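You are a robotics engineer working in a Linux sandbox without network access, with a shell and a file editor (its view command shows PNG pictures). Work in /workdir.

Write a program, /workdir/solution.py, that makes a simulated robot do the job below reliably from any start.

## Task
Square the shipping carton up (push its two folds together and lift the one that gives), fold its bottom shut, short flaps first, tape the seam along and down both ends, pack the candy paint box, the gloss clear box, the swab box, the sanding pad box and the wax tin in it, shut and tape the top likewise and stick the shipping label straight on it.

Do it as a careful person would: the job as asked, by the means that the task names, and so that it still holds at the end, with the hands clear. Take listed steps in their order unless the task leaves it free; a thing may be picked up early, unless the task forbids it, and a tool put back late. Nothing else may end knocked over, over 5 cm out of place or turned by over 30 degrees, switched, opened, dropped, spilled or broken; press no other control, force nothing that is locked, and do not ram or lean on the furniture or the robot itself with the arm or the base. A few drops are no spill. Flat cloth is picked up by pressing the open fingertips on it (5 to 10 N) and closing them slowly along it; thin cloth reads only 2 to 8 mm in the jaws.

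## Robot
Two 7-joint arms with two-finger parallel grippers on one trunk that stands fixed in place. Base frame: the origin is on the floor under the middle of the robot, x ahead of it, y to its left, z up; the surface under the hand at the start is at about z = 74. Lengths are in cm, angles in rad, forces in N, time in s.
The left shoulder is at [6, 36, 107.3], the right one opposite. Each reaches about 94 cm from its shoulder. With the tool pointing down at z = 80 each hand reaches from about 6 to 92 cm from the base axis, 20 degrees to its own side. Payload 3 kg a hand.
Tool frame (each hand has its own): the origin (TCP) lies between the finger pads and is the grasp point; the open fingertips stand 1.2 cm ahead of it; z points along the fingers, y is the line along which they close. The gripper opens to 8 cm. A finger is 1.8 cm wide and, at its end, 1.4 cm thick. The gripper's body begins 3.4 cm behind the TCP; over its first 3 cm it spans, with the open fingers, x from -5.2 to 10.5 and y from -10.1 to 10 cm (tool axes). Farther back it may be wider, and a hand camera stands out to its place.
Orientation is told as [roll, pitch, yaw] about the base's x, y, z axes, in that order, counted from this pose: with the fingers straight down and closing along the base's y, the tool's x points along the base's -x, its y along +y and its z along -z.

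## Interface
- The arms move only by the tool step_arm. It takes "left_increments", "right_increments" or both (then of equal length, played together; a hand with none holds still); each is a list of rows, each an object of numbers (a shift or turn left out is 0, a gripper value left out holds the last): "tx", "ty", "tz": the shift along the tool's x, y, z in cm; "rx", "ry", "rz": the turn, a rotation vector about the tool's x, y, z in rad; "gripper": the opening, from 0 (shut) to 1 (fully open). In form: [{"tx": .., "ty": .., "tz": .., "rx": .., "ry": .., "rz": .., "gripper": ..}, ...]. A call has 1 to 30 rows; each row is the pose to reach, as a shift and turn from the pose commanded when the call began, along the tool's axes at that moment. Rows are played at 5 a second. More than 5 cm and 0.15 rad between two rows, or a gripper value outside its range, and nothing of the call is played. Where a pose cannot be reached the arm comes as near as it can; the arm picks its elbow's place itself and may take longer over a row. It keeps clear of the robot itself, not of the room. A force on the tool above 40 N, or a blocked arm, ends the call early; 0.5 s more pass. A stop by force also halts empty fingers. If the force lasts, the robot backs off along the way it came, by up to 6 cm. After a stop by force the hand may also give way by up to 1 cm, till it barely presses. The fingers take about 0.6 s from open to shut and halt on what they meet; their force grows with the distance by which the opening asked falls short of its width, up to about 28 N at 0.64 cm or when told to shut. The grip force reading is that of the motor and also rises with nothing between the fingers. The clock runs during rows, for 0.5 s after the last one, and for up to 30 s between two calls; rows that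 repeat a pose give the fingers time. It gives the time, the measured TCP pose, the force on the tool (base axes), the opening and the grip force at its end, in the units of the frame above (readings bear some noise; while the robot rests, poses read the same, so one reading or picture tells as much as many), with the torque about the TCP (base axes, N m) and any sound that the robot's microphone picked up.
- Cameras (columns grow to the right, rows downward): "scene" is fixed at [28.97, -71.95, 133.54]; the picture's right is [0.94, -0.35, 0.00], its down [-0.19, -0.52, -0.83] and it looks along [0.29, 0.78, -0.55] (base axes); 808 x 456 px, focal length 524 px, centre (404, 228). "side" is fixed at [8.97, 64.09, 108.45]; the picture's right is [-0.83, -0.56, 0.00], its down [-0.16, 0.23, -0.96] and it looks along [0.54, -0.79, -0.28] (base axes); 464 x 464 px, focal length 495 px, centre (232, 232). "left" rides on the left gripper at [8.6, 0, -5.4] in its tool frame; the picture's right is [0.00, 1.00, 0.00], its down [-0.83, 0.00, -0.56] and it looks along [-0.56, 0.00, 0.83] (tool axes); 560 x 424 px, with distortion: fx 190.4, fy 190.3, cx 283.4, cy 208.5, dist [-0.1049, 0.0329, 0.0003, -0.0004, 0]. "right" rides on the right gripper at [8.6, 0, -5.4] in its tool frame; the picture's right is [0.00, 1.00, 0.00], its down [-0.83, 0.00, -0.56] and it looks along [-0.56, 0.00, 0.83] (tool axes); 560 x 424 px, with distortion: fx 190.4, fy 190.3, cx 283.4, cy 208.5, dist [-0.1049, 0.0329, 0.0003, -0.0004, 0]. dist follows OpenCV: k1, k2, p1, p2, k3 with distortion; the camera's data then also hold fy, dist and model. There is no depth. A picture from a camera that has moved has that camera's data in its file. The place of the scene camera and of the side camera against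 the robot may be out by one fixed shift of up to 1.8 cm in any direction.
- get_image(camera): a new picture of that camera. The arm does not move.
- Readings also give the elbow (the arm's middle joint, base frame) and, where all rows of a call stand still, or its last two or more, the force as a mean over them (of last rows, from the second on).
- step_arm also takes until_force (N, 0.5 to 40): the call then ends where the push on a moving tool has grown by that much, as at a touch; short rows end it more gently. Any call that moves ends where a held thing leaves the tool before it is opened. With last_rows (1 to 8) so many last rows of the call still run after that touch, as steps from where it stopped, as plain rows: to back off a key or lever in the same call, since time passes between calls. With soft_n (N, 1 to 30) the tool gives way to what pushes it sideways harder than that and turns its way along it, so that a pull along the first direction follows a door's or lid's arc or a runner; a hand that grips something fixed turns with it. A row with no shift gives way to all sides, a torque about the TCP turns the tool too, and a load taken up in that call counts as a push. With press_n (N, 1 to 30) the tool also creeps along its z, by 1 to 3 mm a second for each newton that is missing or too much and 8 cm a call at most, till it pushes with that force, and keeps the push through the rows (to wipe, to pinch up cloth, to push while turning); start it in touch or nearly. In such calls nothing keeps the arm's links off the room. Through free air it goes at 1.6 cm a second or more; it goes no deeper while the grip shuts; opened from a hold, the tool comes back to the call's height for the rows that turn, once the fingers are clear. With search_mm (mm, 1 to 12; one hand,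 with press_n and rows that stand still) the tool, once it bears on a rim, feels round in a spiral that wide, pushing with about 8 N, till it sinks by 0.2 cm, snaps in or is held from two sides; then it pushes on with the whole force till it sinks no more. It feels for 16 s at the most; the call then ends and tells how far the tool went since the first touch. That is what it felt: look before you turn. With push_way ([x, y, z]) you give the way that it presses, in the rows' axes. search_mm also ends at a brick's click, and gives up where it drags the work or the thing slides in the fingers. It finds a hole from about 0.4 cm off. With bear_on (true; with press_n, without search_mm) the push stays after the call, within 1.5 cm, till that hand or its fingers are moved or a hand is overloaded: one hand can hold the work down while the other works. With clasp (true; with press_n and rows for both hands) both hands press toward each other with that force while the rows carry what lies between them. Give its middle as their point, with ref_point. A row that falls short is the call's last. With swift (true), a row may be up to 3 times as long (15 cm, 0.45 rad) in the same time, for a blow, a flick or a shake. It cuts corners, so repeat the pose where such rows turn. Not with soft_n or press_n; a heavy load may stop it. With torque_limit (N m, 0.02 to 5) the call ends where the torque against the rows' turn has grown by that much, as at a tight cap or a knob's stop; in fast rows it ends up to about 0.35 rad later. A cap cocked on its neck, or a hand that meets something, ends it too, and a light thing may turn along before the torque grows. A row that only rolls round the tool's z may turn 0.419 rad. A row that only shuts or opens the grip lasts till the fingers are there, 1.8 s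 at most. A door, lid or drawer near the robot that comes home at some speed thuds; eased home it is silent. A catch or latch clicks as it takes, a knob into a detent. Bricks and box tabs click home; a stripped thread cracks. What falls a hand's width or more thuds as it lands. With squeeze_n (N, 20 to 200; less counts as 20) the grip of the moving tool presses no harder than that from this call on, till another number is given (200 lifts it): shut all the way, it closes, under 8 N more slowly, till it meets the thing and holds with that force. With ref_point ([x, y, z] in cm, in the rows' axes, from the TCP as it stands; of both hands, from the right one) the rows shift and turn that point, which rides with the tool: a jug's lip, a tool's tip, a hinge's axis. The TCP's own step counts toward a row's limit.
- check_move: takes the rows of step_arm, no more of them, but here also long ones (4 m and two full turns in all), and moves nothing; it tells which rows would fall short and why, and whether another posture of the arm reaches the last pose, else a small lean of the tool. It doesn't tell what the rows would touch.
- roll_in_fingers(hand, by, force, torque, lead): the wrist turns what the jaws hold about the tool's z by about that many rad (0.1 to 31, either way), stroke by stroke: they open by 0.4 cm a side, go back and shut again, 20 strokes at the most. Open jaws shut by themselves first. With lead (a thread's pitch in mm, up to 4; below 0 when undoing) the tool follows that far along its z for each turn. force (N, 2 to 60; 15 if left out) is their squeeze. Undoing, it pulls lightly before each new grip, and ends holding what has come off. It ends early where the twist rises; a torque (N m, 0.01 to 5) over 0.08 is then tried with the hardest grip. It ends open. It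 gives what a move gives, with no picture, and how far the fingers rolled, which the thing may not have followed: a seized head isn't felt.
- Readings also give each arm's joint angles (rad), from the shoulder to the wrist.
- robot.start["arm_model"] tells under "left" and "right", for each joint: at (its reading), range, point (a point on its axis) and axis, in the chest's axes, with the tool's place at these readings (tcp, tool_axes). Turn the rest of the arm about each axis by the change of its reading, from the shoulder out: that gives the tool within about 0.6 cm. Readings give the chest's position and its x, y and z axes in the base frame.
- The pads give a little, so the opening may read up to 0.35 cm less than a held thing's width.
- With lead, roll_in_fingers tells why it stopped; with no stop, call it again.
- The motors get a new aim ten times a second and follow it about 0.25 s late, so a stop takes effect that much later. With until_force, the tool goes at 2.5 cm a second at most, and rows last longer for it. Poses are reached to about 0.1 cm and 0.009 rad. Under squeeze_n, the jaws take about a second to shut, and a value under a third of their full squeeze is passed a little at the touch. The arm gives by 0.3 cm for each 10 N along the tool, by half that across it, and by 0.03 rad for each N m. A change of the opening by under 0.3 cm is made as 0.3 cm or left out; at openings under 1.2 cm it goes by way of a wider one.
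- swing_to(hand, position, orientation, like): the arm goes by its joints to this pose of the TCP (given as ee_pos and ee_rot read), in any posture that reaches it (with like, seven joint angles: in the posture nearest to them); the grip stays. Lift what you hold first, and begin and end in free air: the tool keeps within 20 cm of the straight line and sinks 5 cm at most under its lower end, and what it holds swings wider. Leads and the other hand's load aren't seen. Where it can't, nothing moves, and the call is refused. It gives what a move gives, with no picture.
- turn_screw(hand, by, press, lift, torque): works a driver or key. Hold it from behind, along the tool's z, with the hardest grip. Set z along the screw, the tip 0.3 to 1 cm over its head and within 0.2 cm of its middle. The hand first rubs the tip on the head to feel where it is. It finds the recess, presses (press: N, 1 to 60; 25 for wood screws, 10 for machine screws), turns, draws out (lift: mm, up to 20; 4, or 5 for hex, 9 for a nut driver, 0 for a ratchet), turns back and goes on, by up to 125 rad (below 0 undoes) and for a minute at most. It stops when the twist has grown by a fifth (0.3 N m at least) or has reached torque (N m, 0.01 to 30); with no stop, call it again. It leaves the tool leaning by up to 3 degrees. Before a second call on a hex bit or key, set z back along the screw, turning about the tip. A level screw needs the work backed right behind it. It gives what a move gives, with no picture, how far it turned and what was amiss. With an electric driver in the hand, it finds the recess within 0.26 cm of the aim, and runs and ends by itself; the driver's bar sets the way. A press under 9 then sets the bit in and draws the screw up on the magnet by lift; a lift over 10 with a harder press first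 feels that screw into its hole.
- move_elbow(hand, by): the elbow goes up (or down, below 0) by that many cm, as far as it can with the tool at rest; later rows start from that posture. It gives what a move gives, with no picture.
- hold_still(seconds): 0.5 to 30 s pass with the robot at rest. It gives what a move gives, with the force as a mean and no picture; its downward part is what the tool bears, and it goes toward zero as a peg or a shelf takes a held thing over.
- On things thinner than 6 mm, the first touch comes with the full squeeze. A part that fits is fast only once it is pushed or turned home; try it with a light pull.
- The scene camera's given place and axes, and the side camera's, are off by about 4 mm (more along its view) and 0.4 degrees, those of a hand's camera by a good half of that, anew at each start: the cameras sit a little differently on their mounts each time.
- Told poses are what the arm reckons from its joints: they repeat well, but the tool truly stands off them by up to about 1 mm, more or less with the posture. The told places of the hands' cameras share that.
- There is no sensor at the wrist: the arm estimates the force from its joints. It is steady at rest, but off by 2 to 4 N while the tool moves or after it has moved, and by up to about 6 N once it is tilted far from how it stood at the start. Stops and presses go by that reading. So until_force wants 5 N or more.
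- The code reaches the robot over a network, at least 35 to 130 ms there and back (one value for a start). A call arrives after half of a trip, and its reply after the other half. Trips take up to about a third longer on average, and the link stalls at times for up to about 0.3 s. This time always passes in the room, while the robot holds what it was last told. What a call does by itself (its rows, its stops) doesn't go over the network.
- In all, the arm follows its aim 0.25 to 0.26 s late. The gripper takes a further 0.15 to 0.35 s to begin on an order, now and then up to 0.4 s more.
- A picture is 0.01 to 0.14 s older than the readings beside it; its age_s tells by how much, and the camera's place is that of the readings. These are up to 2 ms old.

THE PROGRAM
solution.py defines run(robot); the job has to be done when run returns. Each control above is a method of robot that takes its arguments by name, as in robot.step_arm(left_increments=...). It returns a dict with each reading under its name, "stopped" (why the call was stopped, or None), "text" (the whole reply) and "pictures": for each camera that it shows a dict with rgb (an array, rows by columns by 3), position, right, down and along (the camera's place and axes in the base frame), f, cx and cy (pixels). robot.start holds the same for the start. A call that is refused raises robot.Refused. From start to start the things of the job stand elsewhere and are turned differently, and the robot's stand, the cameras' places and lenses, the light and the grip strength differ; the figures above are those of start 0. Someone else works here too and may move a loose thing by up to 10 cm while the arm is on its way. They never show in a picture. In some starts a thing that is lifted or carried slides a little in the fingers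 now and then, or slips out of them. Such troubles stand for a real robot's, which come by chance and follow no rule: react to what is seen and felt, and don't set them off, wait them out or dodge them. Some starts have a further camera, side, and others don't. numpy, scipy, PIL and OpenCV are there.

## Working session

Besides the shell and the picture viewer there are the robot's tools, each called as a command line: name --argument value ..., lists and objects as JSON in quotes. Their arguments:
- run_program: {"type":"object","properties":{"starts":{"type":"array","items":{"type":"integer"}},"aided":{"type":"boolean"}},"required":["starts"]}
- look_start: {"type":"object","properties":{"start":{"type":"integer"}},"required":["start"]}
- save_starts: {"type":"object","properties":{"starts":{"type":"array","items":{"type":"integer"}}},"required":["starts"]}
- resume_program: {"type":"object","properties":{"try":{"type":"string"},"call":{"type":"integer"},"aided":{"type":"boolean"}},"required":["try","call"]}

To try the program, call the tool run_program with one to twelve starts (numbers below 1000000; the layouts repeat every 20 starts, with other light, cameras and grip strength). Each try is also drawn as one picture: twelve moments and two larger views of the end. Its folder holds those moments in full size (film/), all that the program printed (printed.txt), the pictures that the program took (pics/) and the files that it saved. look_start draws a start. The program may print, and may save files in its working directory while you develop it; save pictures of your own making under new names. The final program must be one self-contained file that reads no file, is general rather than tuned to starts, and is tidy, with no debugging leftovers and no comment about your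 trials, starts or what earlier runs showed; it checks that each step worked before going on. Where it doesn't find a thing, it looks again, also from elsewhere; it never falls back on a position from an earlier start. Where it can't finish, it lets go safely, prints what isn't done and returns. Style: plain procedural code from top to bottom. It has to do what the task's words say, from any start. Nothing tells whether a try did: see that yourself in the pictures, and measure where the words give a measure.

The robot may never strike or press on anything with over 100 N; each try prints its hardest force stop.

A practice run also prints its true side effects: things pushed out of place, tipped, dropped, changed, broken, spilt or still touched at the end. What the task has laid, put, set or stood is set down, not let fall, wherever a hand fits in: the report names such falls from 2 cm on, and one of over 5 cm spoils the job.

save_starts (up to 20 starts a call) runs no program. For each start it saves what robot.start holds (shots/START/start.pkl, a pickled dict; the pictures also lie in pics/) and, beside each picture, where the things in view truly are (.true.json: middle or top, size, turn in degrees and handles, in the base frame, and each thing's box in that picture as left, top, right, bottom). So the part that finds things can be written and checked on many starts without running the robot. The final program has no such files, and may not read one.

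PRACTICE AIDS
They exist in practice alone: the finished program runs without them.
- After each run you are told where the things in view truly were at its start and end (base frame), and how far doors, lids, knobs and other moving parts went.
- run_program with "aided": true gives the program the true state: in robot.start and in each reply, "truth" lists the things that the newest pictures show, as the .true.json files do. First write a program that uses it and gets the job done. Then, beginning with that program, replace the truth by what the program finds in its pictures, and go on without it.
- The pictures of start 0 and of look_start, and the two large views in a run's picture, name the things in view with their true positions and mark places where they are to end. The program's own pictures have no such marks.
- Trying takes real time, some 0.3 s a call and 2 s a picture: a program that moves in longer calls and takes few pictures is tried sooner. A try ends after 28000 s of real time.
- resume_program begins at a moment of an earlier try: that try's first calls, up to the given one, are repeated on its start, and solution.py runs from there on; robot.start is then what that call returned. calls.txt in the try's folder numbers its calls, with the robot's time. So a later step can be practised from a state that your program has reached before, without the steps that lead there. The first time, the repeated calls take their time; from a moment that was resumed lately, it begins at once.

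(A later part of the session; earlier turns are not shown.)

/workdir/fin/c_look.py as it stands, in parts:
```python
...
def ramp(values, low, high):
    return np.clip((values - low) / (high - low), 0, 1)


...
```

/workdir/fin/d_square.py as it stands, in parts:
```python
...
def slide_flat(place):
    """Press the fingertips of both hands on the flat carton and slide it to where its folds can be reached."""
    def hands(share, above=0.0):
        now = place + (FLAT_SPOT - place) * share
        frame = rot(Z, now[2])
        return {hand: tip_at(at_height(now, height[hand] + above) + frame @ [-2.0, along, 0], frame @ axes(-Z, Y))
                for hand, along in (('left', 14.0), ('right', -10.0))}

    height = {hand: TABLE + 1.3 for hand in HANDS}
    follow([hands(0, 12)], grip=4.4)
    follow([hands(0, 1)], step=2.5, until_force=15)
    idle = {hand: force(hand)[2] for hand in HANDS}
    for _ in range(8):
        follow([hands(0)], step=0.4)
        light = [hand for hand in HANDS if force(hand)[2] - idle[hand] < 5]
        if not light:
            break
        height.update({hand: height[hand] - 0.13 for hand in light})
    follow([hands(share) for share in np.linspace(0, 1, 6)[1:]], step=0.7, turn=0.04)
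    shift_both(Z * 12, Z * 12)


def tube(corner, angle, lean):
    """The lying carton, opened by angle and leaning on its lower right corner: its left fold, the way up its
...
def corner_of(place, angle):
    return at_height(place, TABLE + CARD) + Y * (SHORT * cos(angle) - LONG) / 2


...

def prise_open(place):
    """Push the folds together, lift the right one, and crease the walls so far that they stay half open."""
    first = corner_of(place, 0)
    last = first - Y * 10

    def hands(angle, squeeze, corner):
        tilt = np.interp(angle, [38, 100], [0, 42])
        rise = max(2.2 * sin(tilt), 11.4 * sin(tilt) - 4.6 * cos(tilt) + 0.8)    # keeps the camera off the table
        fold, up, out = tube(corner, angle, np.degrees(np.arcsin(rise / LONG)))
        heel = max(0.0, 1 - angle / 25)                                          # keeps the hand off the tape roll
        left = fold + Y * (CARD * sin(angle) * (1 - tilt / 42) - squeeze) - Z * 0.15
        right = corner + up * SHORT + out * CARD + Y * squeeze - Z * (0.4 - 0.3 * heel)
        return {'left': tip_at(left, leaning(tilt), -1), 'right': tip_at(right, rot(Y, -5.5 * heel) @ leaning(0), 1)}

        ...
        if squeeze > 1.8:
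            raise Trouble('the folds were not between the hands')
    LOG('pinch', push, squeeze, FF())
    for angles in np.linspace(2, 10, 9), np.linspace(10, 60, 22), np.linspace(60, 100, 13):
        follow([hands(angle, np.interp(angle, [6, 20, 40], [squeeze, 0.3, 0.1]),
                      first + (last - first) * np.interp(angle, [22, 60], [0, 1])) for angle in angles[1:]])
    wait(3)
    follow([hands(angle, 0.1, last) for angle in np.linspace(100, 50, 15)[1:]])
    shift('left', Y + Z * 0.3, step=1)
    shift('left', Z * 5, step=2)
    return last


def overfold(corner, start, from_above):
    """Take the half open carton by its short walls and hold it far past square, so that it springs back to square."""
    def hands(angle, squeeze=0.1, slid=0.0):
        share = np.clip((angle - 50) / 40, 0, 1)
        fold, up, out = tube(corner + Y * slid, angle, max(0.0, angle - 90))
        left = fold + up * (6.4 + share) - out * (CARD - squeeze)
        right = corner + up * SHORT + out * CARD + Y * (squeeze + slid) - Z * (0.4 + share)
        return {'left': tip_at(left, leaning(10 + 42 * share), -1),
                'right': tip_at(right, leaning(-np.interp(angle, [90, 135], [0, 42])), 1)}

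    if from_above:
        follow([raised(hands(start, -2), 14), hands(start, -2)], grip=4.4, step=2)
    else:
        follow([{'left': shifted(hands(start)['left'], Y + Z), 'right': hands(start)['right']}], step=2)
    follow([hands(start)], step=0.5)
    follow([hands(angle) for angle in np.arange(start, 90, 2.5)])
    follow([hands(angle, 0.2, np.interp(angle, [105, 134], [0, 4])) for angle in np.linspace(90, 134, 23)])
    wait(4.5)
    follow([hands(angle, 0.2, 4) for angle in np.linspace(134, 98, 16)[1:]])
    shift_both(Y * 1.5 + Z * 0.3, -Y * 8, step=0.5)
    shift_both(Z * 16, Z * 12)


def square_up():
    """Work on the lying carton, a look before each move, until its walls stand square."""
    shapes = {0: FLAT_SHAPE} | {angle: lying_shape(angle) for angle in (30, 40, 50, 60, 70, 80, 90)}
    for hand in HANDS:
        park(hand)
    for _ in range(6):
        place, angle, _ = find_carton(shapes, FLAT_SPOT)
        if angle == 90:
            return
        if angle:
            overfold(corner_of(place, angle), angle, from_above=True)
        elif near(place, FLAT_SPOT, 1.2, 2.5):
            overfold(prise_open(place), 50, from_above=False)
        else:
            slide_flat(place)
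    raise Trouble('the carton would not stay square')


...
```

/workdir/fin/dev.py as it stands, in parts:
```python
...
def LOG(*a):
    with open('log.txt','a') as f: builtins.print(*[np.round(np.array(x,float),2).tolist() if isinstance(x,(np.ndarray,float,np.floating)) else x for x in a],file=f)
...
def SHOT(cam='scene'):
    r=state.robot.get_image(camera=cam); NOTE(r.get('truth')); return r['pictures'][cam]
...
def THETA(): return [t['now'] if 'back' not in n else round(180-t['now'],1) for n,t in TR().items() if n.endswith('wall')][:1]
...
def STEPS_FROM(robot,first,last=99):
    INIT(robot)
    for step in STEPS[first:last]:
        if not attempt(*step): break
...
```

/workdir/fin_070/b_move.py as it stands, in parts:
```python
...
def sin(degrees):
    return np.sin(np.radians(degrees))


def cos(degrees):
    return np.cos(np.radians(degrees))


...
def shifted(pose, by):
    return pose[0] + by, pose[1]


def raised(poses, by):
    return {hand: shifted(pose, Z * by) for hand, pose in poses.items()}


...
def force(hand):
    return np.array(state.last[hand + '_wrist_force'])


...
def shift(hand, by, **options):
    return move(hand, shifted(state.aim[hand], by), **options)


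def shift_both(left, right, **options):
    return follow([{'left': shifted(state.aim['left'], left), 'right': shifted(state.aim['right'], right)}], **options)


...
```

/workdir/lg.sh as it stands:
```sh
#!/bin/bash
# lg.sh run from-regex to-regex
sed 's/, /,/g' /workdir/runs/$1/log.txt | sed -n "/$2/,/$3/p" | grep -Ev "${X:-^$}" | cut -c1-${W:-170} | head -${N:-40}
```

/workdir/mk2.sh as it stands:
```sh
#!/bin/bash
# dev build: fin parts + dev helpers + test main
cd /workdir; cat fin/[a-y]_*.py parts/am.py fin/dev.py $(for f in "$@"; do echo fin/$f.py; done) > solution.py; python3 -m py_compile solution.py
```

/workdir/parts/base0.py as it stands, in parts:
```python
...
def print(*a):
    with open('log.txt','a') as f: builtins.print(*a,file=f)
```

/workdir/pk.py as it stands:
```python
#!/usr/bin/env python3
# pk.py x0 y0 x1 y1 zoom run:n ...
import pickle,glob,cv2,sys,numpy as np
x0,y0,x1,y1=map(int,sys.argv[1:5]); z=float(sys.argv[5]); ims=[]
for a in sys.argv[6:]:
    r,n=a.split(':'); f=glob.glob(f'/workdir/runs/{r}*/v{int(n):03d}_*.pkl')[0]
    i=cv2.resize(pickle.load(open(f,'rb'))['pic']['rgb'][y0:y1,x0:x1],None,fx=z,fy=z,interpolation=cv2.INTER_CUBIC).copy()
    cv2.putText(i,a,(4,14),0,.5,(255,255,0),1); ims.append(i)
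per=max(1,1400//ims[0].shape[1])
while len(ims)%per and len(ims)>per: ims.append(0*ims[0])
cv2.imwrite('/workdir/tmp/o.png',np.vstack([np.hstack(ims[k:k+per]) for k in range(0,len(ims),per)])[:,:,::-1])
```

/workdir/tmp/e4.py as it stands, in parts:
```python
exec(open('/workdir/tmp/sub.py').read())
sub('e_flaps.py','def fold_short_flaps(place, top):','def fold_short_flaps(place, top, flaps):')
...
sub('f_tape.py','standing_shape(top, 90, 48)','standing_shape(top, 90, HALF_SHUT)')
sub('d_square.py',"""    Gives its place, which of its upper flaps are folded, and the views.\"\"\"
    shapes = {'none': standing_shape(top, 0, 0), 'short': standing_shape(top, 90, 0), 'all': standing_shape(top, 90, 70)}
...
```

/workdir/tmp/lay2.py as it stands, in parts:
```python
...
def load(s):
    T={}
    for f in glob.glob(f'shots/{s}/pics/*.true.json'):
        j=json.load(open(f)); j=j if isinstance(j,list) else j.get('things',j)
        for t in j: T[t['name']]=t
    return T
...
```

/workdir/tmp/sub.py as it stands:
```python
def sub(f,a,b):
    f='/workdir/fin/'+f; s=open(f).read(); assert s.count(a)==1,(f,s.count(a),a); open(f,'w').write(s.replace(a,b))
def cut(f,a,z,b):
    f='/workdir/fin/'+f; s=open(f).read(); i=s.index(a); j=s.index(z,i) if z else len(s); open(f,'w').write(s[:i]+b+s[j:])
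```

View /workdir/tmp/o.png

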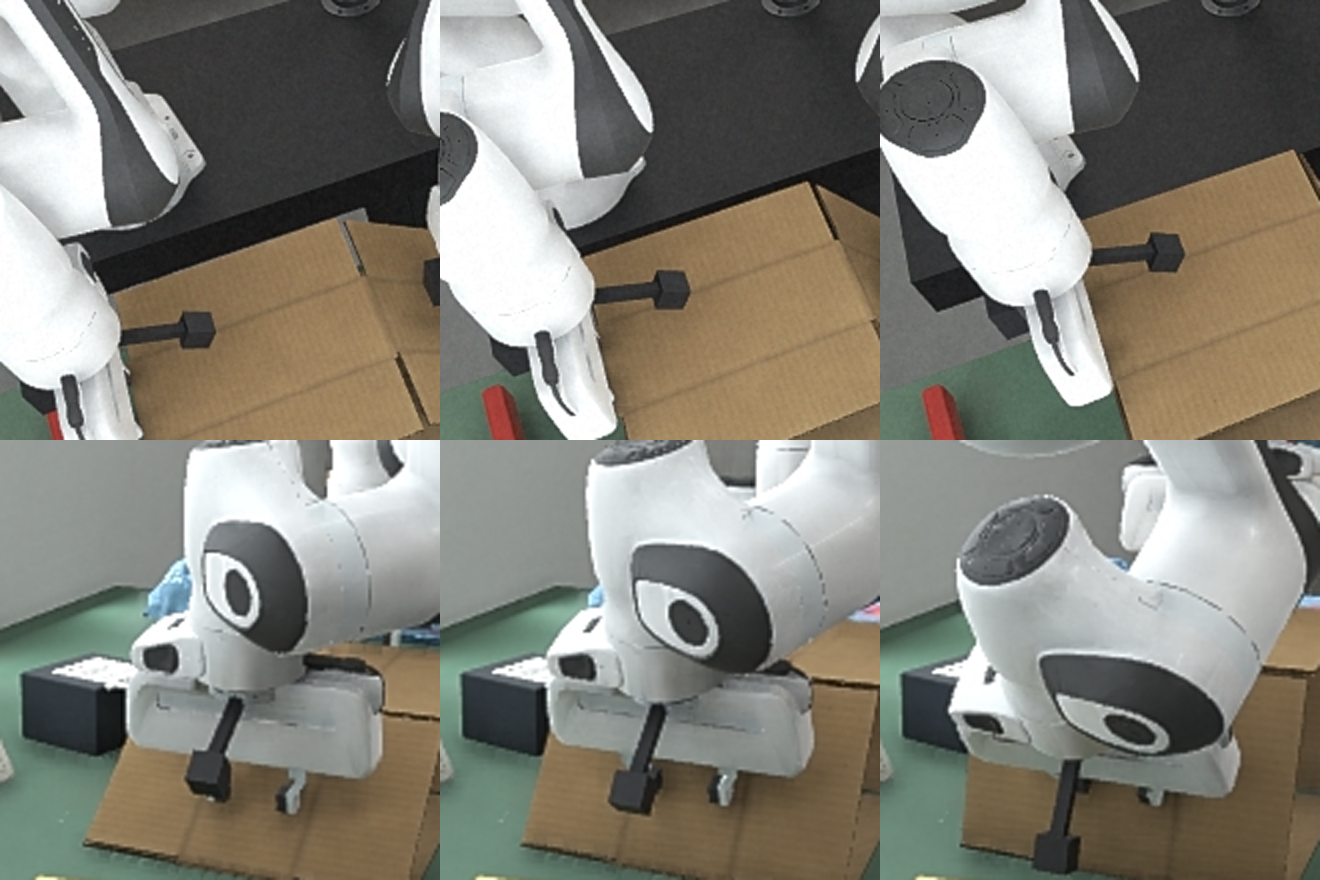

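```bash
cd /workdir; cat > tmp/e1.py <<'E'
exec(open('/workdir/tmp/sub.py').read())
sub('d_square.py',"Y * (squeeze + slid) - Z * (0.4 + share)","Y * (squeeze + slid) - Z * 1.4")
sub('d_square.py',"""        follow([{'left': shifted(hands(start)['left'], Y + Z), 'right': hands(start)['right']}], step=2)
""","""        shift('right', -Y * 1.5, step=1)
        follow([{'left': shifted(hands(start)['left'], Y + Z), 'right': hands(start, -1.4)['right']}], step=2)
""")
E
python3 tmp/e1.py; cat > fin/t2.py <<'E'
_follow=follow
def follow(waypoints,**k):
    import sys
    who=sys._getframe(1).f_code.co_name
    if who in('prise_open','overfold') and len(waypoints)>7:
        n=4 if len(waypoints)>9 else 8
        for i in range(0,len(waypoints),n):
            _follow(waypoints[i:i+n],**k); SHOT()
            LOG(who[:2],THETA(),np.round(force('left')).astype(int).tolist(),np.round(force('right')).astype(int).tolist())
        return True
    return _follow(waypoints,**k)
def main(robot): STEPS_FROM(robot,0,1)
E
./mk2.sh t2
```

```text
(no output)
```

run_program --starts '[11,18]' --aided true

```text
start 11: the program ran to its end; ended at 236 s after 174 calls; force stops 0; side effects: none; picture: runs/079_start11/film.png
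truly, at the start (base frame, cm): shipping carton middle [45.3, -7.9, 74.2], turned -100.0 degrees; candy paint box middle [39.6, 23.3, 76.7], turned 8.0 degrees; shipping carton inside top [40.9, -7.1, 82.8], turned -100.0 degrees; gloss clear box middle [55.4, 25.5, 76.7], turned 8.0 degrees; swab box middle [39.5, 13.1, 75.9], turned 8.0 degrees; sanding pad box middle [50.7, 14.7, 76.3], turned 8.0 degrees; wax tin middle [61.0, 16.2, 76.1], turned -82.0 degrees; shipping label middle [68.3, -27.9, 81.5], turned -104.0 degrees; shipping carton back top flap middle [51.4, -26.3, 75.2], turned to 0.0 degrees (shut 90.0, open 0.0); shipping carton back wall middle [42.2, -24.6, 75.2], turned to 178.0 degrees (shut 90.0, open 0.0); goods board middle [49.3, 19.1, 74.4], turned -82.0 degrees; shipping carton front top flap middle [54.5, -9.6, 74.2], turned to 0.0 degrees (shut 90.0, open 0.0); shipping carton left top flap middle [54.8, -6.1, 74.9], turned to 0.0 degrees (shut 90.0, open 0.0); shipping carton left wall middle [45.9, -4.5, 74.9], turned to 2.0 degrees (shut 90.0, open 0.0); label feeder middle [70.9, -28.5, 77.7], turned -104.0 degrees; shipping carton back bottom flap middle [33.0, -22.9, 75.2], turned to 0.0 degrees (shut 90.0, open 0.0)
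truly, at the end (base frame, cm): shipping carton middle [44.7, -17.6, 74.2], turned -90.0 degrees; candy paint box middle [39.6, 23.3, 76.7], turned 8.0 degrees; shipping carton inside top [40.3, -17.6, 82.8], turned -90.0 degrees; gloss clear box middle [55.4, 25.5, 76.7], turned 8.0 degrees; swab box middle [39.5, 13.1, 75.9], turned 8.0 degrees; sanding pad box middle [50.7, 14.7, 76.3], turned 8.0 degrees; wax tin middle [61.0, 16.2, 76.1], turned -82.0 degrees; shipping label middle [68.3, -27.9, 81.5], turned -104.0 degrees; shipping carton back bottom flap middle [35.4, -17.1, 91.5], turned to 0.0 degrees (shut 90.0, open 0.0); shipping carton back wall middle [44.7, -17.1, 91.5], turned to 88.4 degrees (shut 90.0, open 0.0); shipping carton back top flap middle [54.1, -17.1, 91.5], turned to 0.0 degrees (shut 90.0, open 0.0); shipping carton left bottom flap middle [35.7, -5.2, 82.9], turned to 0.1 degrees (shut 90.0, open 0.0); shipping carton right bottom flap middle [35.8, -29.5, 82.9], turned to 0.0 degrees (shut 90.0, open 0.0); shipping carton left wall middle [44.7, -5.1, 82.9], turned to 91.6 degrees (shut 90.0, open 0.0); shipping carton right wall middle [44.8, -29.5, 82.9], turned to 91.6 degrees (shut 90.0, open 0.0); shipping carton left top flap middle [53.7, -5.1, 82.9], turned to 0.0 degrees (shut 90.0, open 0.0)
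truly, parts that move: shipping carton back top flap turns from 90 (shut) to 0 (open) degrees: 0 at the start, 0 to 0 on the way, 0 at the end; shipping carton back wall turns from 90 (shut) to 0 (open) degrees: 178 at the start, 45 to 178 on the way, 88.4 at the end; shipping carton front top flap turns from 90 (shut) to 0 (open) degrees: 0 at the start, 0 to 0.4 on the way, 0.4 at the end; shipping carton left top flap turns from 90 (shut) to 0 (open) degrees: 0 at the start, 0 to 0 on the way, 0 at the end; shipping carton left wall turns from 90 (shut) to 0 (open) degrees: 2 at the start, 2 to 135 on the way, 91.6 at the end; shipping carton back bottom flap turns from 90 (shut) to 0 (open) degrees: 0 at the start, 0 to 0 on the way, 0 at the end; shipping carton left bottom flap turns from 90 (shut) to 0 (open) degrees: 0 at the start, 0 to 0.1 on the way, 0.1 at the end; shipping carton front bottom flap turns from 90 (shut) to 0 (open) degrees: 0 at the start, 0 to 0.1 on the way, 0.1 at the end
Trouble while trying to square the carton up: a move ended early: out of reach

start 18: the program ran to its end; ended at 220 s after 160 calls; force stops 0; side effects: none; picture: runs/079_start18/film.png
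truly, at the start (base frame, cm): shipping carton middle [48.1, -6.5, 74.2], turned -90.0 degrees; candy paint box middle [40.6, 25.0, 76.7], turned 0.0 degrees; shipping carton inside top [43.6, -6.5, 82.8], turned -90.0 degrees; gloss clear box middle [56.6, 25.0, 76.7], turned 0.0 degrees; swab box middle [39.1, 15.0, 75.9], turned 0.0 degrees; sanding pad box middle [50.4, 15.0, 76.3], turned 0.0 degrees; wax tin middle [60.8, 15.0, 76.1], turned -90.0 degrees; shipping label middle [69.0, -28.0, 81.5], turned -90.0 degrees; shipping carton back top flap middle [57.5, -23.5, 75.2], turned to 0.0 degrees (shut 90.0, open 0.0); label feeder middle [71.6, -28.0, 77.7], turned -90.0 degrees; shipping carton back wall middle [48.1, -23.5, 75.2], turned to 178.0 degrees (shut 90.0, open 0.0); shipping carton right wall middle [48.1, -27.0, 74.5], turned to 2.0 degrees (shut 90.0, open 0.0); shipping carton front top flap middle [57.5, -6.5, 74.2], turned to 0.0 degrees (shut 90.0, open 0.0); goods board middle [49.6, 19.5, 74.4], turned -90.0 degrees; shipping carton back bottom flap middle [38.7, -23.5, 75.2], turned to 0.0 degrees (shut 90.0, open 0.0); red tape gun middle [50.6, -46.0, 76.9], turned 5.0 degrees
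truly, at the end (base frame, cm): shipping carton middle [45.3, -17.5, 74.2], turned -90.0 degrees; candy paint box middle [40.6, 25.0, 76.7], turned 0.0 degrees; shipping carton inside top [40.8, -17.5, 82.8], turned -90.0 degrees; gloss clear box middle [56.6, 25.0, 76.7], turned 0.0 degrees; swab box middle [39.1, 15.0, 75.9], turned 0.0 degrees; sanding pad box middle [50.4, 15.0, 76.3], turned 0.0 degrees; wax tin middle [60.8, 15.0, 76.1], turned -90.0 degrees; shipping label middle [69.0, -28.0, 81.5], turned -90.0 degrees; shipping carton back bottom flap middle [35.9, -16.9, 91.5], turned to 0.1 degrees (shut 90.0, open 0.0); shipping carton back wall middle [45.3, -16.9, 91.5], turned to 88.2 degrees (shut 90.0, open 0.0); shipping carton back top flap middle [54.7, -16.9, 91.5], turned to 0.0 degrees (shut 90.0, open 0.0); shipping carton left bottom flap middle [36.3, -5.0, 82.9], turned to 0.2 degrees (shut 90.0, open 0.0); shipping carton right bottom flap middle [36.3, -29.4, 82.9], turned to 0.0 degrees (shut 90.0, open 0.0); shipping carton left wall middle [45.3, -5.0, 82.9], turned to 91.8 degrees (shut 90.0, open 0.0); shipping carton right wall middle [45.3, -29.4, 82.9], turned to 91.8 degrees (shut 90.0, open 0.0); shipping carton left top flap middle [54.3, -5.0, 82.9], turned to 0.0 degrees (shut 90.0, open 0.0)
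truly, parts that move: shipping carton back top flap turns from 90 (shut) to 0 (open) degrees: 0 at the start, 0 to 0 on the way, 0 at the end; shipping carton back wall turns from 90 (shut) to 0 (open) degrees: 178 at the start, 45 to 178 on the way, 88.2 at the end; shipping carton right wall turns from 90 (shut) to 0 (open) degrees: 2 at the start, 2 to 135 on the way, 91.8 at the end; shipping carton front top flap turns from 90 (shut) to 0 (open) degrees: 0 at the start, 0 to 0 on the way, 0 at the end; shipping carton back bottom flap turns from 90 (shut) to 0 (open) degrees: 0 at the start, 0 to 0.1 on the way, 0.1 at the end; shipping carton right bottom flap turns from 90 (shut) to 0 (open) degrees: -0 at the start, -0 to -0 on the way, 0 at the end; shipping carton left bottom flap turns from 90 (shut) to 0 (open) degrees: 0 at the start, 0 to 0.2 on the way, 0.2 at the end; shipping carton front bottom flap turns from 90 (shut) to 0 (open) degrees: 0 at the start, 0 to 0.1 on the way, 0.1 at the end
```

```bash
cd /workdir; for r in 11 18; do sed 's/, /,/g' runs/079_start$r/log.txt | grep -v "^ v" | cut -c1-52 > tmp/l$r.txt; done; pr -m -t -w 110 tmp/l11.txt tmp/l18.txt | expand | sed 's/   */  | /'; grep " v" runs/079_*/log.txt | cut -c1-150
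```

```text
## square the carton up 0.0 call  | ## square the carton up 0.0 call
!! refused left 1 [0.42,-0.18,0.45,2.1,0.08,1.21,-0.  | pinch 27.9 1.2 L[0.4,28.5,3.4] R[-0.2,-26.5,-0.3]
!! refused left 0.9 [0.42,-0.14,0.44,2.13,0.06,1.14,  | pr [10.0] [0,20,1] [1,-22,1]
!! None ['left hand out of reach,approached as far a  | pr [17.1] [0,6,-1] [0,-6,0]
EXC follow:raise Trouble('a move ended early: ' + (s  | pr [25.0] [0,6,1] [0,-6,1]
  | 41.0 left [39.07,-3.38,110.01] [0.46,-0.13,0.4,2   pr [35.6] [0,4,-2] [0,-3,-1]
## square the carton up 52.4 call  | pr [46.8] [1,4,-3] [0,-3,-1]
pinch 26.3 0.92 L[-2.0,26.3,6.1] R[1.3,-26.8,-0.7]  | pr [56.7] [1,3,-2] [0,-2,-1]
pr [10.2] [-1,21,4] [2,-21,0]  | pr [59.4] [1,4,-3] [1,-2,0]
pr [19.4] [-1,11,2] [0,-11,0]  | pr [72.8] [0,1,-2] [0,-2,0]
pr [28.6] [-2,10,1] [1,-5,0]  | pr [86.5] [0,2,-2] [1,-1,0]
pr [38.2] [-1,8,0] [0,-3,0]  | pr [100.4] [1,2,-3] [0,-2,0]
pr [47.7] [0,4,-4] [1,-2,-1]  | pr [85.2] [2,0,0] [1,0,0]
pr [57.9] [-1,4,-2] [2,-2,0]  | pr [69.3] [1,2,0] [2,0,1]
pr [60.9] [-1,4,-3] [1,-2,0]  | pr [56.1] [0,0,-1] [0,0,1]
pr [74.7] [-1,2,-4] [1,-4,2]  | pr [49.2] [1,0,0] [0,-1,-1]
pr [87.9] [-1,2,-3] [1,-3,0]  | ov [39.0] [0,0,0] [0,-1,0]
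pr [101.4] [0,1,-4] [1,-2,0]  | ov [39.0] [0,0,-1] [0,-1,0]
pr [86.8] [0,1,-2] [1,2,0]  | ov [39.0] [1,2,0] [-1,1,0]
pr [70.3] [1,1,-2] [0,1,-1]  | ov [39.0] [0,0,-1] [0,-1,0]
pr [57.5] [0,0,-1] [0,2,1]  | ov [39.0] [0,1,0] [1,0,0]
pr [50.7] [0,0,-1] [1,1,1]  | ov [39.0] [0,1,-1] [1,0,0]
ov [39.7] [-1,1,-2] [2,-1,-1]  | ov [39.0] [1,1,-1] [2,-1,-1]
ov [39.7] [-1,0,-2] [1,-1,-1]  | ov [39.0] [0,2,0] [1,0,0]
ov [39.7] [-2,-2,-2] [2,-1,-1]  | ov [39.0] [0,1,-1] [0,-2,-1]
ov [39.7] [0,-1,-2] [1,-2,0]  | ov [39.0] [0,2,-1] [1,-2,-1]
ov [39.7] [-1,-2,-3] [0,0,1]  | ov [39.0] [0,1,-1] [0,-2,0]
ov [39.7] [-2,0,-2] [2,1,1]  | ov [39.0] [1,1,0] [0,-1,-1]
ov [39.7] [-1,-1,-3] [0,0,0]  | ov [39.0] [1,2,0] [0,-1,0]
ov [39.7] [-2,-1,-4] [1,-2,0]  | ov [39.0] [0,1,0] [0,-2,-1]
ov [39.7] [0,-1,-3] [1,-2,2]  | ov [44.8] [-1,4,2] [1,-6,2]
ov [39.7] [-1,0,-4] [0,-2,0]  | ov [54.7] [-1,8,2] [-1,-9,3]
ov [39.7] [-2,-3,-1] [1,-1,0]  | ov [66.9] [0,7,3] [0,-6,2]
ov [39.7] [0,-1,-1] [0,-1,0]  | ov [77.4] [0,6,1] [0,-3,3]
ov [39.7] [-1,-2,-2] [0,0,1]  | ov [88.9] [-1,2,0] [0,-2,0]
ov [39.7] [-2,-1,0] [1,-1,0]  | ov [90.6] [1,6,-2] [0,-6,1]
ov [43.8] [-2,2,0] [0,-5,0]  | ov [105.2] [0,6,-2] [0,-5,0]
ov [53.9] [-2,5,2] [0,-10,6]  | ov [119.1] [0,4,-1] [0,-5,0]
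ov [64.3] [-2,6,-1] [-1,-10,9]  | ov [131.4] [0,3,-1] [0,-3,0]
ov [76.2] [0,3,-2] [0,-4,4]  | ov [135.0] [0,4,-2] [0,-5,0]
ov [87.8] [0,2,-2] [1,-2,0]  | ov [135.0] [0,4,-1] [2,-4,0]
ov [91.9] [-2,2,-4] [0,-3,0]  | ov [125.5] [0,2,-1] [0,-3,0]
ov [101.9] [-1,5,-4] [0,-6,1]  | ov [124.0] [0,4,0] [2,-2,0]
ov [117.1] [-2,1,-4] [1,-5,2]  | ov [111.1] [0,3,0] [1,-3,1]
ov [129.7] [-1,1,-5] [0,-5,2]  | ov [107.1] [0,1,0] [0,-1,0]
ov [135.0] [-1,0,-4] [1,-5,2]  | ## end 219.8
ov [135.0] [-1,1,-3] [2,-3,1]  | 
ov [125.7] [0,1,-2] [1,-2,1]  | 
ov [120.5] [-1,1,-2] [0,-3,1]  | 
ov [108.8] [-1,1,-1] [1,-2,0]  | 
ov [105.5] [-2,-1,-1] [0,0,0]  | 
## end 236.0  | 
runs/079_start11/log.txt: v2 the carton 0 [43.5,-16.3,-10.7] q .49 .20 .19 .17 .13 .11 .17 .24 err [-0.3,-0.0,-0.7] [2.0] bB=0 bT=0 fB=0 fT=0 lB=0 lT=
runs/079_start11/log.txt: v4 the carton 0 [44.2,-15.1,-0.7] q .49 .28 .27 .23 .23 .21 .16 .23 err [-0.2,-0.0,0.3] [2.0] bB=0 bT=-0 fB=0 fT=0 lB=0 lT=0
runs/079_start11/log.txt: v6 the carton 40 [44.4,-23.9,-0.3] q .27 .33 .45 .30 .24 .29 .29 .26 err [-0.2,1.4,-0.3] [39.7] bB=0 bT=-0 lB=0 lT=0 rB=0 rT
runs/079_start11/log.txt: v8 the carton 90 [44.5,-17.8,0.1] q .18 .20 .19 .20 .23 .25 .34 .48 err [-0.2,-0.5,-0.1] [91.6] bB=0 bT=0 lB=0 lT=0 rB=0
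runs/079_start18/log.txt: v2 the carton 0 [47.9,-14.7,0.0] q .45 .28 .27 .23 .27 .25 .20 .29  [2.0] bB=0 bT=0 fB=0 lB=0 lT=0 rB=-0
runs/079_start18/log.txt: v4 the carton 0 [45.1,-15.0,0.1] q .45 .29 .28 .25 .23 .24 .28 .28  [2.0] bB=0 bT=0 fB=0 lB=0 lT=0 rB=0
runs/079_start18/log.txt: v6 the carton 40 [45.1,-23.4,-0.2] q .26 .36 .43 .32 .25 .30 .28 .24 err [-0.2,1.5,-0.2] [39.0] bB=0 bT=0 lB=0 lT=0 rB=0
runs/079_start18/log.txt: v8 the carton 90 [45.2,-17.4,0.3] q .18 .21 .21 .21 .25 .29 .35 .47 err [-0.0,-0.2,0.3] [91.8] bB=0 bT=0 lB=0 lT=0 rB=0
```

```bash
cd /workdir; cat > tmp/e1.py <<'E'
exec(open('/workdir/tmp/sub.py').read())
sub('d_square.py',"""    if from_above:
        follow([raised(hands(start, -2), 14), hands(start, -2)], grip=4.4, step=2)
    else:
        shift('right', -Y * 1.5, step=1)
        follow([{'left': shifted(hands(start)['left'], Y + Z), 'right': hands(start, -1.4)['right']}], step=2)
""","""    follow([raised(hands(start, -2), 14), hands(start, -2)], grip=4.4, step=2)
""")
sub('d_square.py',"def overfold(corner, start, from_above):","def overfold(corner, start):")
sub('d_square.py',"overfold(corner_of(place, angle), angle, from_above=True)","overfold(corner_of(place, angle), angle - 5)")
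sub('d_square.py',"overfold(prise_open(place), 50, from_above=False)","prise_open(place)")
sub('d_square.py',"""    shift('left', Y + Z * 0.3, step=1)
    shift('left', Z * 5, step=2)
    return last
""","""    shift_both(Y + Z * 0.3, -Y * 3, step=0.5)
    shift_both(Z * 20, Z * 10)
""")
sub('d_square.py',"rise = max(2.2 * sin(tilt), 11.4 * sin(tilt) - 4.6 * cos(tilt) + 0.8)    # keeps the camera off the table",
 "rise = max(0.3 * ramp(angle, 15, 35) + 2.2 * sin(tilt),                  # keeps the fingers off the table\n                   11.4 * sin(tilt) - 4.6 * cos(tilt) + 0.8)                     # keeps the camera off the table")
sub('d_square.py',"shift_both(Z * 12, Z * 12)\n\n\ndef tube","shift_both(Z * 3, Z * 3)\n    shift_both(Z * 10 + Y * 6, Z * 10 - Y * 8)\n\n\ndef tube")
sub('d_square.py',"    for _ in range(6):\n        place, angle, _","    for _ in range(8):\n        place, angle, _")
E
python3 tmp/e1.py; grep -h -A2 "held thing left" runs/0[5-7]*/log.txt | grep -A1 "^EXC" | grep -v "^--" | sed 's/, /,/g' | python3 -c "
import sys,re
L=sys.stdin.read().split('\n')
for a,b in zip(L[::2],L[1::2]):
    print(' < '.join(x[:48] for x in a.split(' < ')[1:3]), re.search(r'row \d+|$',a).group(0), re.findall(r'(?:left|right) (\[[^\]]*\])',b))"; W=180 N=22 ./lg.sh 077_start19 "## pack the wax" "## end"; grep -c "slipped" runs/07[457]*/printed.txt | grep -v ":0"
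```

```text
travel:swing(hand,arm_pose(hand,joints)[0],joint < put_gun_back:travel('right',at_gun(rest,14),'at   ['[48.0,35.98,106.0]', '[52.44,-44.1,111.41]']
travel:swing(hand,pose,end) < put_gun_back:travel('right',at_gun(rest,14),'at   ['[48.02,36.02,106.04]', '[44.45,-46.61,94.42]']
main:take_gun(); GUN('taken') < run:try: main(robot) Trouble('the tape gun does   ['[47.96,35.99,105.99]', '[46.39,-48.05,100.83]']
move:return follow([{hand: pose}],**options) < pack:move('left',above_board) row 5 ['[55.76,23.53,95.59]', '[46.19,-22.52,113.01]']
sw:try: real(*a) < travel:swing(hand,arm_pose(hand,joints)[0],joint  ['[49.55,0.81,94.59]', '[47.42,-46.82,94.15]']
move:return follow([{hand: pose}],**options) < pack:move('left',above_board) row 1 ['[55.29,25.25,81.19]', '[46.17,-22.5,113.02]']
attempt:step(*arguments) Trouble('the fingers di  []
  []
## pack the wax tin 803.4 call  
 v68 the carton (0,0) [51.2,-10.0,10.8] q .40 .38 .25 .28 .31 err [0.2,0.0,0.9] [89.5] bT=1 fT=0 lT=0 rB=90 rT=-0
 v69 the wax tin good [60.9,15.4,0.0] q .59 err [0.1,0.4,0.0]
 v70 the wax tin near [61.1,14.9,-79.9] q .91 err [0.3,-0.1,0.0]
 match grey [0.0,0.0,0.0] 0.79
hold 5.04
!! stopped in row 4 (left hand): the held thing left the tool; the commanded pose is now the measured one []
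EXC follow:raise Trouble('a move ended early: ' + (stop or 'o < move:return follow([{hand: pose}],**options) < pack:move('left',above_board) < attempt:step(*arguments) Trouble('a m
    835.0 left [61.12,14.99,93.46] [0.19,0.3,0.18,2.05,-0.08,0.8,-0.98] w7.64 right [46.17,-22.52,113.0] [0.22,-0.42,0.09,2.35,0.04,1.21,-0.92] w5.99 L[-1.8,-1.4,-1.2] R[0.9,0.3,-0
## pack the wax tin 844.1 call  
 v73 the carton (0,0) [51.2,-10.0,10.7] q .39 .37 .26 .27 .31 err [0.2,0.0,0.8] [89.5] bT=1 fT=0 lT=0 rB=90 rT=-0
 v74 the wax tin good [58.3,14.7,0.0] q .42 err [1.2,0.2,0.0]
 v75 the wax tin near [56.8,13.3,-80.0] q .37 err [-0.4,-1.2,0.0]
EXC close_in:raise Trouble(name + ' was lost from sight') < pack:place = close_in('the ' + good.name,'left',lambd < attempt:step(*arguments) Trouble('the wax tin was lost from sigh
    864.3 left [58.36,14.64,82.55] [0.26,0.45,0.13,2.16,-0.1,0.53,-0.94] w7.64 right [46.16,-22.51,113.01] [0.22,-0.42,0.09,2.35,0.04,1.21,-0.91] w5.99 L[-1.6,-0.2,0.2] R[0.1,0.5,0
## pack the wax tin 874.9 call  
 v77 the carton (0,0) [51.2,-10.0,10.7] q .39 .37 .26 .27 .31 err [0.2,0.0,0.8] [89.5] bT=1 fT=0 lT=0 rB=90 rT=-0
 v78 the wax tin good [58.3,14.7,0.0] q .42 err [1.2,0.2,0.0]
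 v79 the wax tin near [58.1,13.6,-80.0] q .38 err [1.0,-0.9,0.0]
EXC close_in:raise Trouble(name + ' was lost from sight') < pack:place = close_in('the ' + good.name,'left',lambd < attempt:step(*arguments) Trouble('the wax tin was lost from sigh
    895.9 left [58.31,14.51,82.54] [0.26,0.45,0.12,2.16,-0.1,0.53,-0.93] w7.64 right [46.11,-22.5,113.02] [0.22,-0.42,0.09,2.35,0.04,1.21,-0.91] w5.99 L[-0.8,-1.4,0.3] R[0.6,0.6,-1
## pack the wax tin 905.9 call  
runs/075_start14/printed.txt:1
runs/077_start18/printed.txt:1
```

```bash
cd /workdir; ./pk.py 120 40 440 360 1.4 077_start19:70 077_start19:74 077_start19:75; python3 - <<'E'
import pickle,glob
for n in (74,75):
    d=pickle.load(open(glob.glob(f'/workdir/runs/077_start19/v{n:03d}*')[0],'rb'))
    print([t for t in d['truth'] if 'tin' in t['name'] and 'goal' not in t['name']])
E
W=180 N=30 X="hold|carton \(|packed" ./lg.sh 077_start13 "## pack the candy" "## pack the gloss"; grep -h SNAP runs/077_*/log.txt | sed 's/, /,/g; s/SNAP heard: //' | cut -c1-150;  grep -h "tape shows" runs/077_start13/log.txt | sed 's/, /,/g'
```

```text
[{'name': 'wax tin', 'centre': [57.1, 14.5, 77.4], 'size': [5.2, 5.2, 2.6], 'yaw': -83.0, 'tilt': 87, 'foot_top_z': [74.5, 80.2]}]
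[{'name': 'wax tin', 'centre': [57.1, 14.5, 77.4], 'size': [5.2, 5.2, 2.6], 'yaw': -83.0, 'tilt': 87, 'foot_top_z': [74.5, 80.2]}]
## pack the candy paint box 612.4 call  
 v45 dy paint box good [40.2,24.9,0.0] q .73 err [-0.4,-0.1,0.0]
 v46 dy paint box near [44.2,21.1,0.3] q .82 err [-0.0,-0.2,1.3]
 v47 dy paint box near [44.0,21.1,-0.6] q .79 err [-0.2,-0.2,0.4]
!! stopped in row 5 (left hand): the force on the tool changed by as much as was asked; the commanded pose now lies on the row's line,as far along as the tool got []
room [43.97,21.06,-0.96] [0.54,-0.01,0.0] [45.0,22.5,-0.96]
 v49 dy paint box near [44.0,21.1,-1.0] q .79 err [-0.2,-0.2,0.0]
!! stopped in row 4 (left hand): the held thing left the tool; the commanded pose is now the measured one []
!! stopped in row 5 (left hand): the force on the tool changed by as much as was asked; the commanded pose now lies on the row's line,as far along as the tool got []
EXC pack:raise Trouble(f'the fingers did not fit beside the < attempt:step(*arguments) Trouble('the fingers did not fit beside the candy paint box')
    673.7 left [45.35,22.16,79.84] [0.18,0.25,0.13,2.65,-0.15,0.24,0.43] w4.98 right [46.23,-22.52,112.97] [0.22,-0.42,0.09,2.35,0.04,1.21,-0.92] w6.01 L[-1.2,-1.3,1.9] R[0.3,0.6,-
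## pack the candy paint box 682.8 call  
 v52 dy paint box good [43.9,20.9,-1.3] q .60 err [-0.3,-0.2,-0.3]
 v53 dy paint box near [44.0,21.0,-1.0] q .80 err [-0.2,-0.1,0.0]
!! stopped in row 5 (left hand): the force on the tool changed by as much as was asked; the commanded pose now lies on the row's line,as far along as the tool got []
room [43.88,20.91,-1.29] [0.54,-0.01,0.0] [45.0,22.5,-1.29]
 v55 dy paint box near [44.0,21.0,-1.0] q .80 err [-0.2,-0.1,0.0]
!! stopped in row 6 (left hand): the force on the tool changed by as much as was asked; the commanded pose now lies on the row's line,as far along as the tool got []
EXC pack:raise Trouble(f'the fingers did not fit beside the < attempt:step(*arguments) Trouble('the fingers did not fit beside the candy paint box')
    735.2 left [45.52,22.48,78.09] [0.18,0.31,0.11,2.64,-0.18,0.2,0.44] w5.04 right [46.22,-22.53,113.0] [0.22,-0.42,0.1,2.35,0.04,1.21,-0.92] w6.01 L[-1.0,-0.6,2.0] R[0.0,1.1,0.1]
## pack the candy paint box 744.2 call  
 v58 dy paint box good [44.8,22.3,-2.2] q .66 err [-0.4,-0.1,-1.2]
 v59 dy paint box near [45.0,22.3,-1.0] q .79 err [-0.2,-0.1,0.0]
 match red [0.0,-0.1,-1.9] 0.57
set [0.02,0.22,-0.13] L[-0.8,0.5,2.2] R[-0.9,0.3,-2.3]
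## pack the gloss clear box 793.2 call  
snap ['roll_on((14.6,-4.6,-36),(14.6,-4.65,-36),**pressing(-a'] [-0.2,12.7,-4.6] L[-2.1,0.3,19.8] R[-1.3,5.3,-1.4]
snap,rip,rip,snap,rip ['roll_on((14.4,-0.9,-72),(14.4,-4.6,-72),**pressing(-al'] [-0.2,12.4,-4.7] L[-3.0,1.8,23.7] R[-0.7,8.8,-2.8]
snap ['roll_on((14.6,-4.6,-36),(14.6,-4.65,-36),**pressing(-a'] [-0.3,13.2,-4.7] L[-2.3,1.8,23.3] R[-1.4,4.3,-0.9]
rip,rip,snap,rip ['roll_on((14.4,-0.9,-72),(14.4,-4.6,-72),**pressing(-al'] [-0.1,12.3,-4.7] L[-2.8,2.5,22.4] R[-0.2,7.6,-2.6]
snap ['roll_on((14.6,-4.6,-36),(14.6,-4.65,-36),**pressing(-a'] [-0.2,12.9,-4.7] L[-3.1,2.1,22.0] R[-2.0,4.1,-1.2]
snap ["follow([{'right': gun(*spot)} for spot in np.linspace((16,6"] [-0.1,-19.1,6.1] L[0.6,0.5,0.4] R[0.0,3.6,-4.2]
snap ["follow([{'right': gun(*spot)} for spot in np.linspace((16,6"] [-0.2,-18.5,6.1] L[0.1,0.7,0.7] R[-3.1,2.1,-4.0]
snap ['roll_on((14.6,-4.6,-36),(14.6,-4.65,-36),**pressing(-a'] [-0.7,13.5,-4.7] L[2.8,-0.8,18.5] R[0.9,7.7,-4.4]
snap ['roll_on((14.6,-4.6,-36),(14.6,-4.65,-36),**pressing(-a'] [-0.3,13.4,-4.6] L[-0.3,-0.7,20.3] R[-0.5,6.3,-4.5]
snap ["follow([{'right': gun(*spot)} for spot in np.linspace((16,6"] [0.3,-18.6,6.0] L[0.5,-0.1,-0.2] R[0.6,2.0,-4.6]
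tape shows [0.11,0.13,0.16,0.2,0.18,0.18,0.2,0.49,0.13] [0.22,0.23,0.3,0.41,0.52,0.61,0.69,0.69,0.56]
tape shows [0.08,0.12,0.14,0.16,0.17,0.17,0.19,0.47,0.1] [0.22,0.23,0.29,0.41,0.52,0.6,0.68,0.68,0.56]
tape shows [-0.01,0.11,0.07,0.06,0.08,0.07,0.13,0.0,-0.01] [0.06,0.09,0.09,0.07,0.01,0.02,0.01,0.01,0.0]
tape shows [0.21,0.23,0.23,0.22,0.22,0.24,-0.01,0.25,0.24] [0.27,0.31,0.36,0.44,0.54,0.6,-0.01,0.0,0.38]
tape shows [0.22,0.23,0.24,0.23,0.22,0.22,0.24,0.27,0.24] [0.27,0.31,0.35,0.44,0.54,0.6,0.67,0.68,0.37]
```

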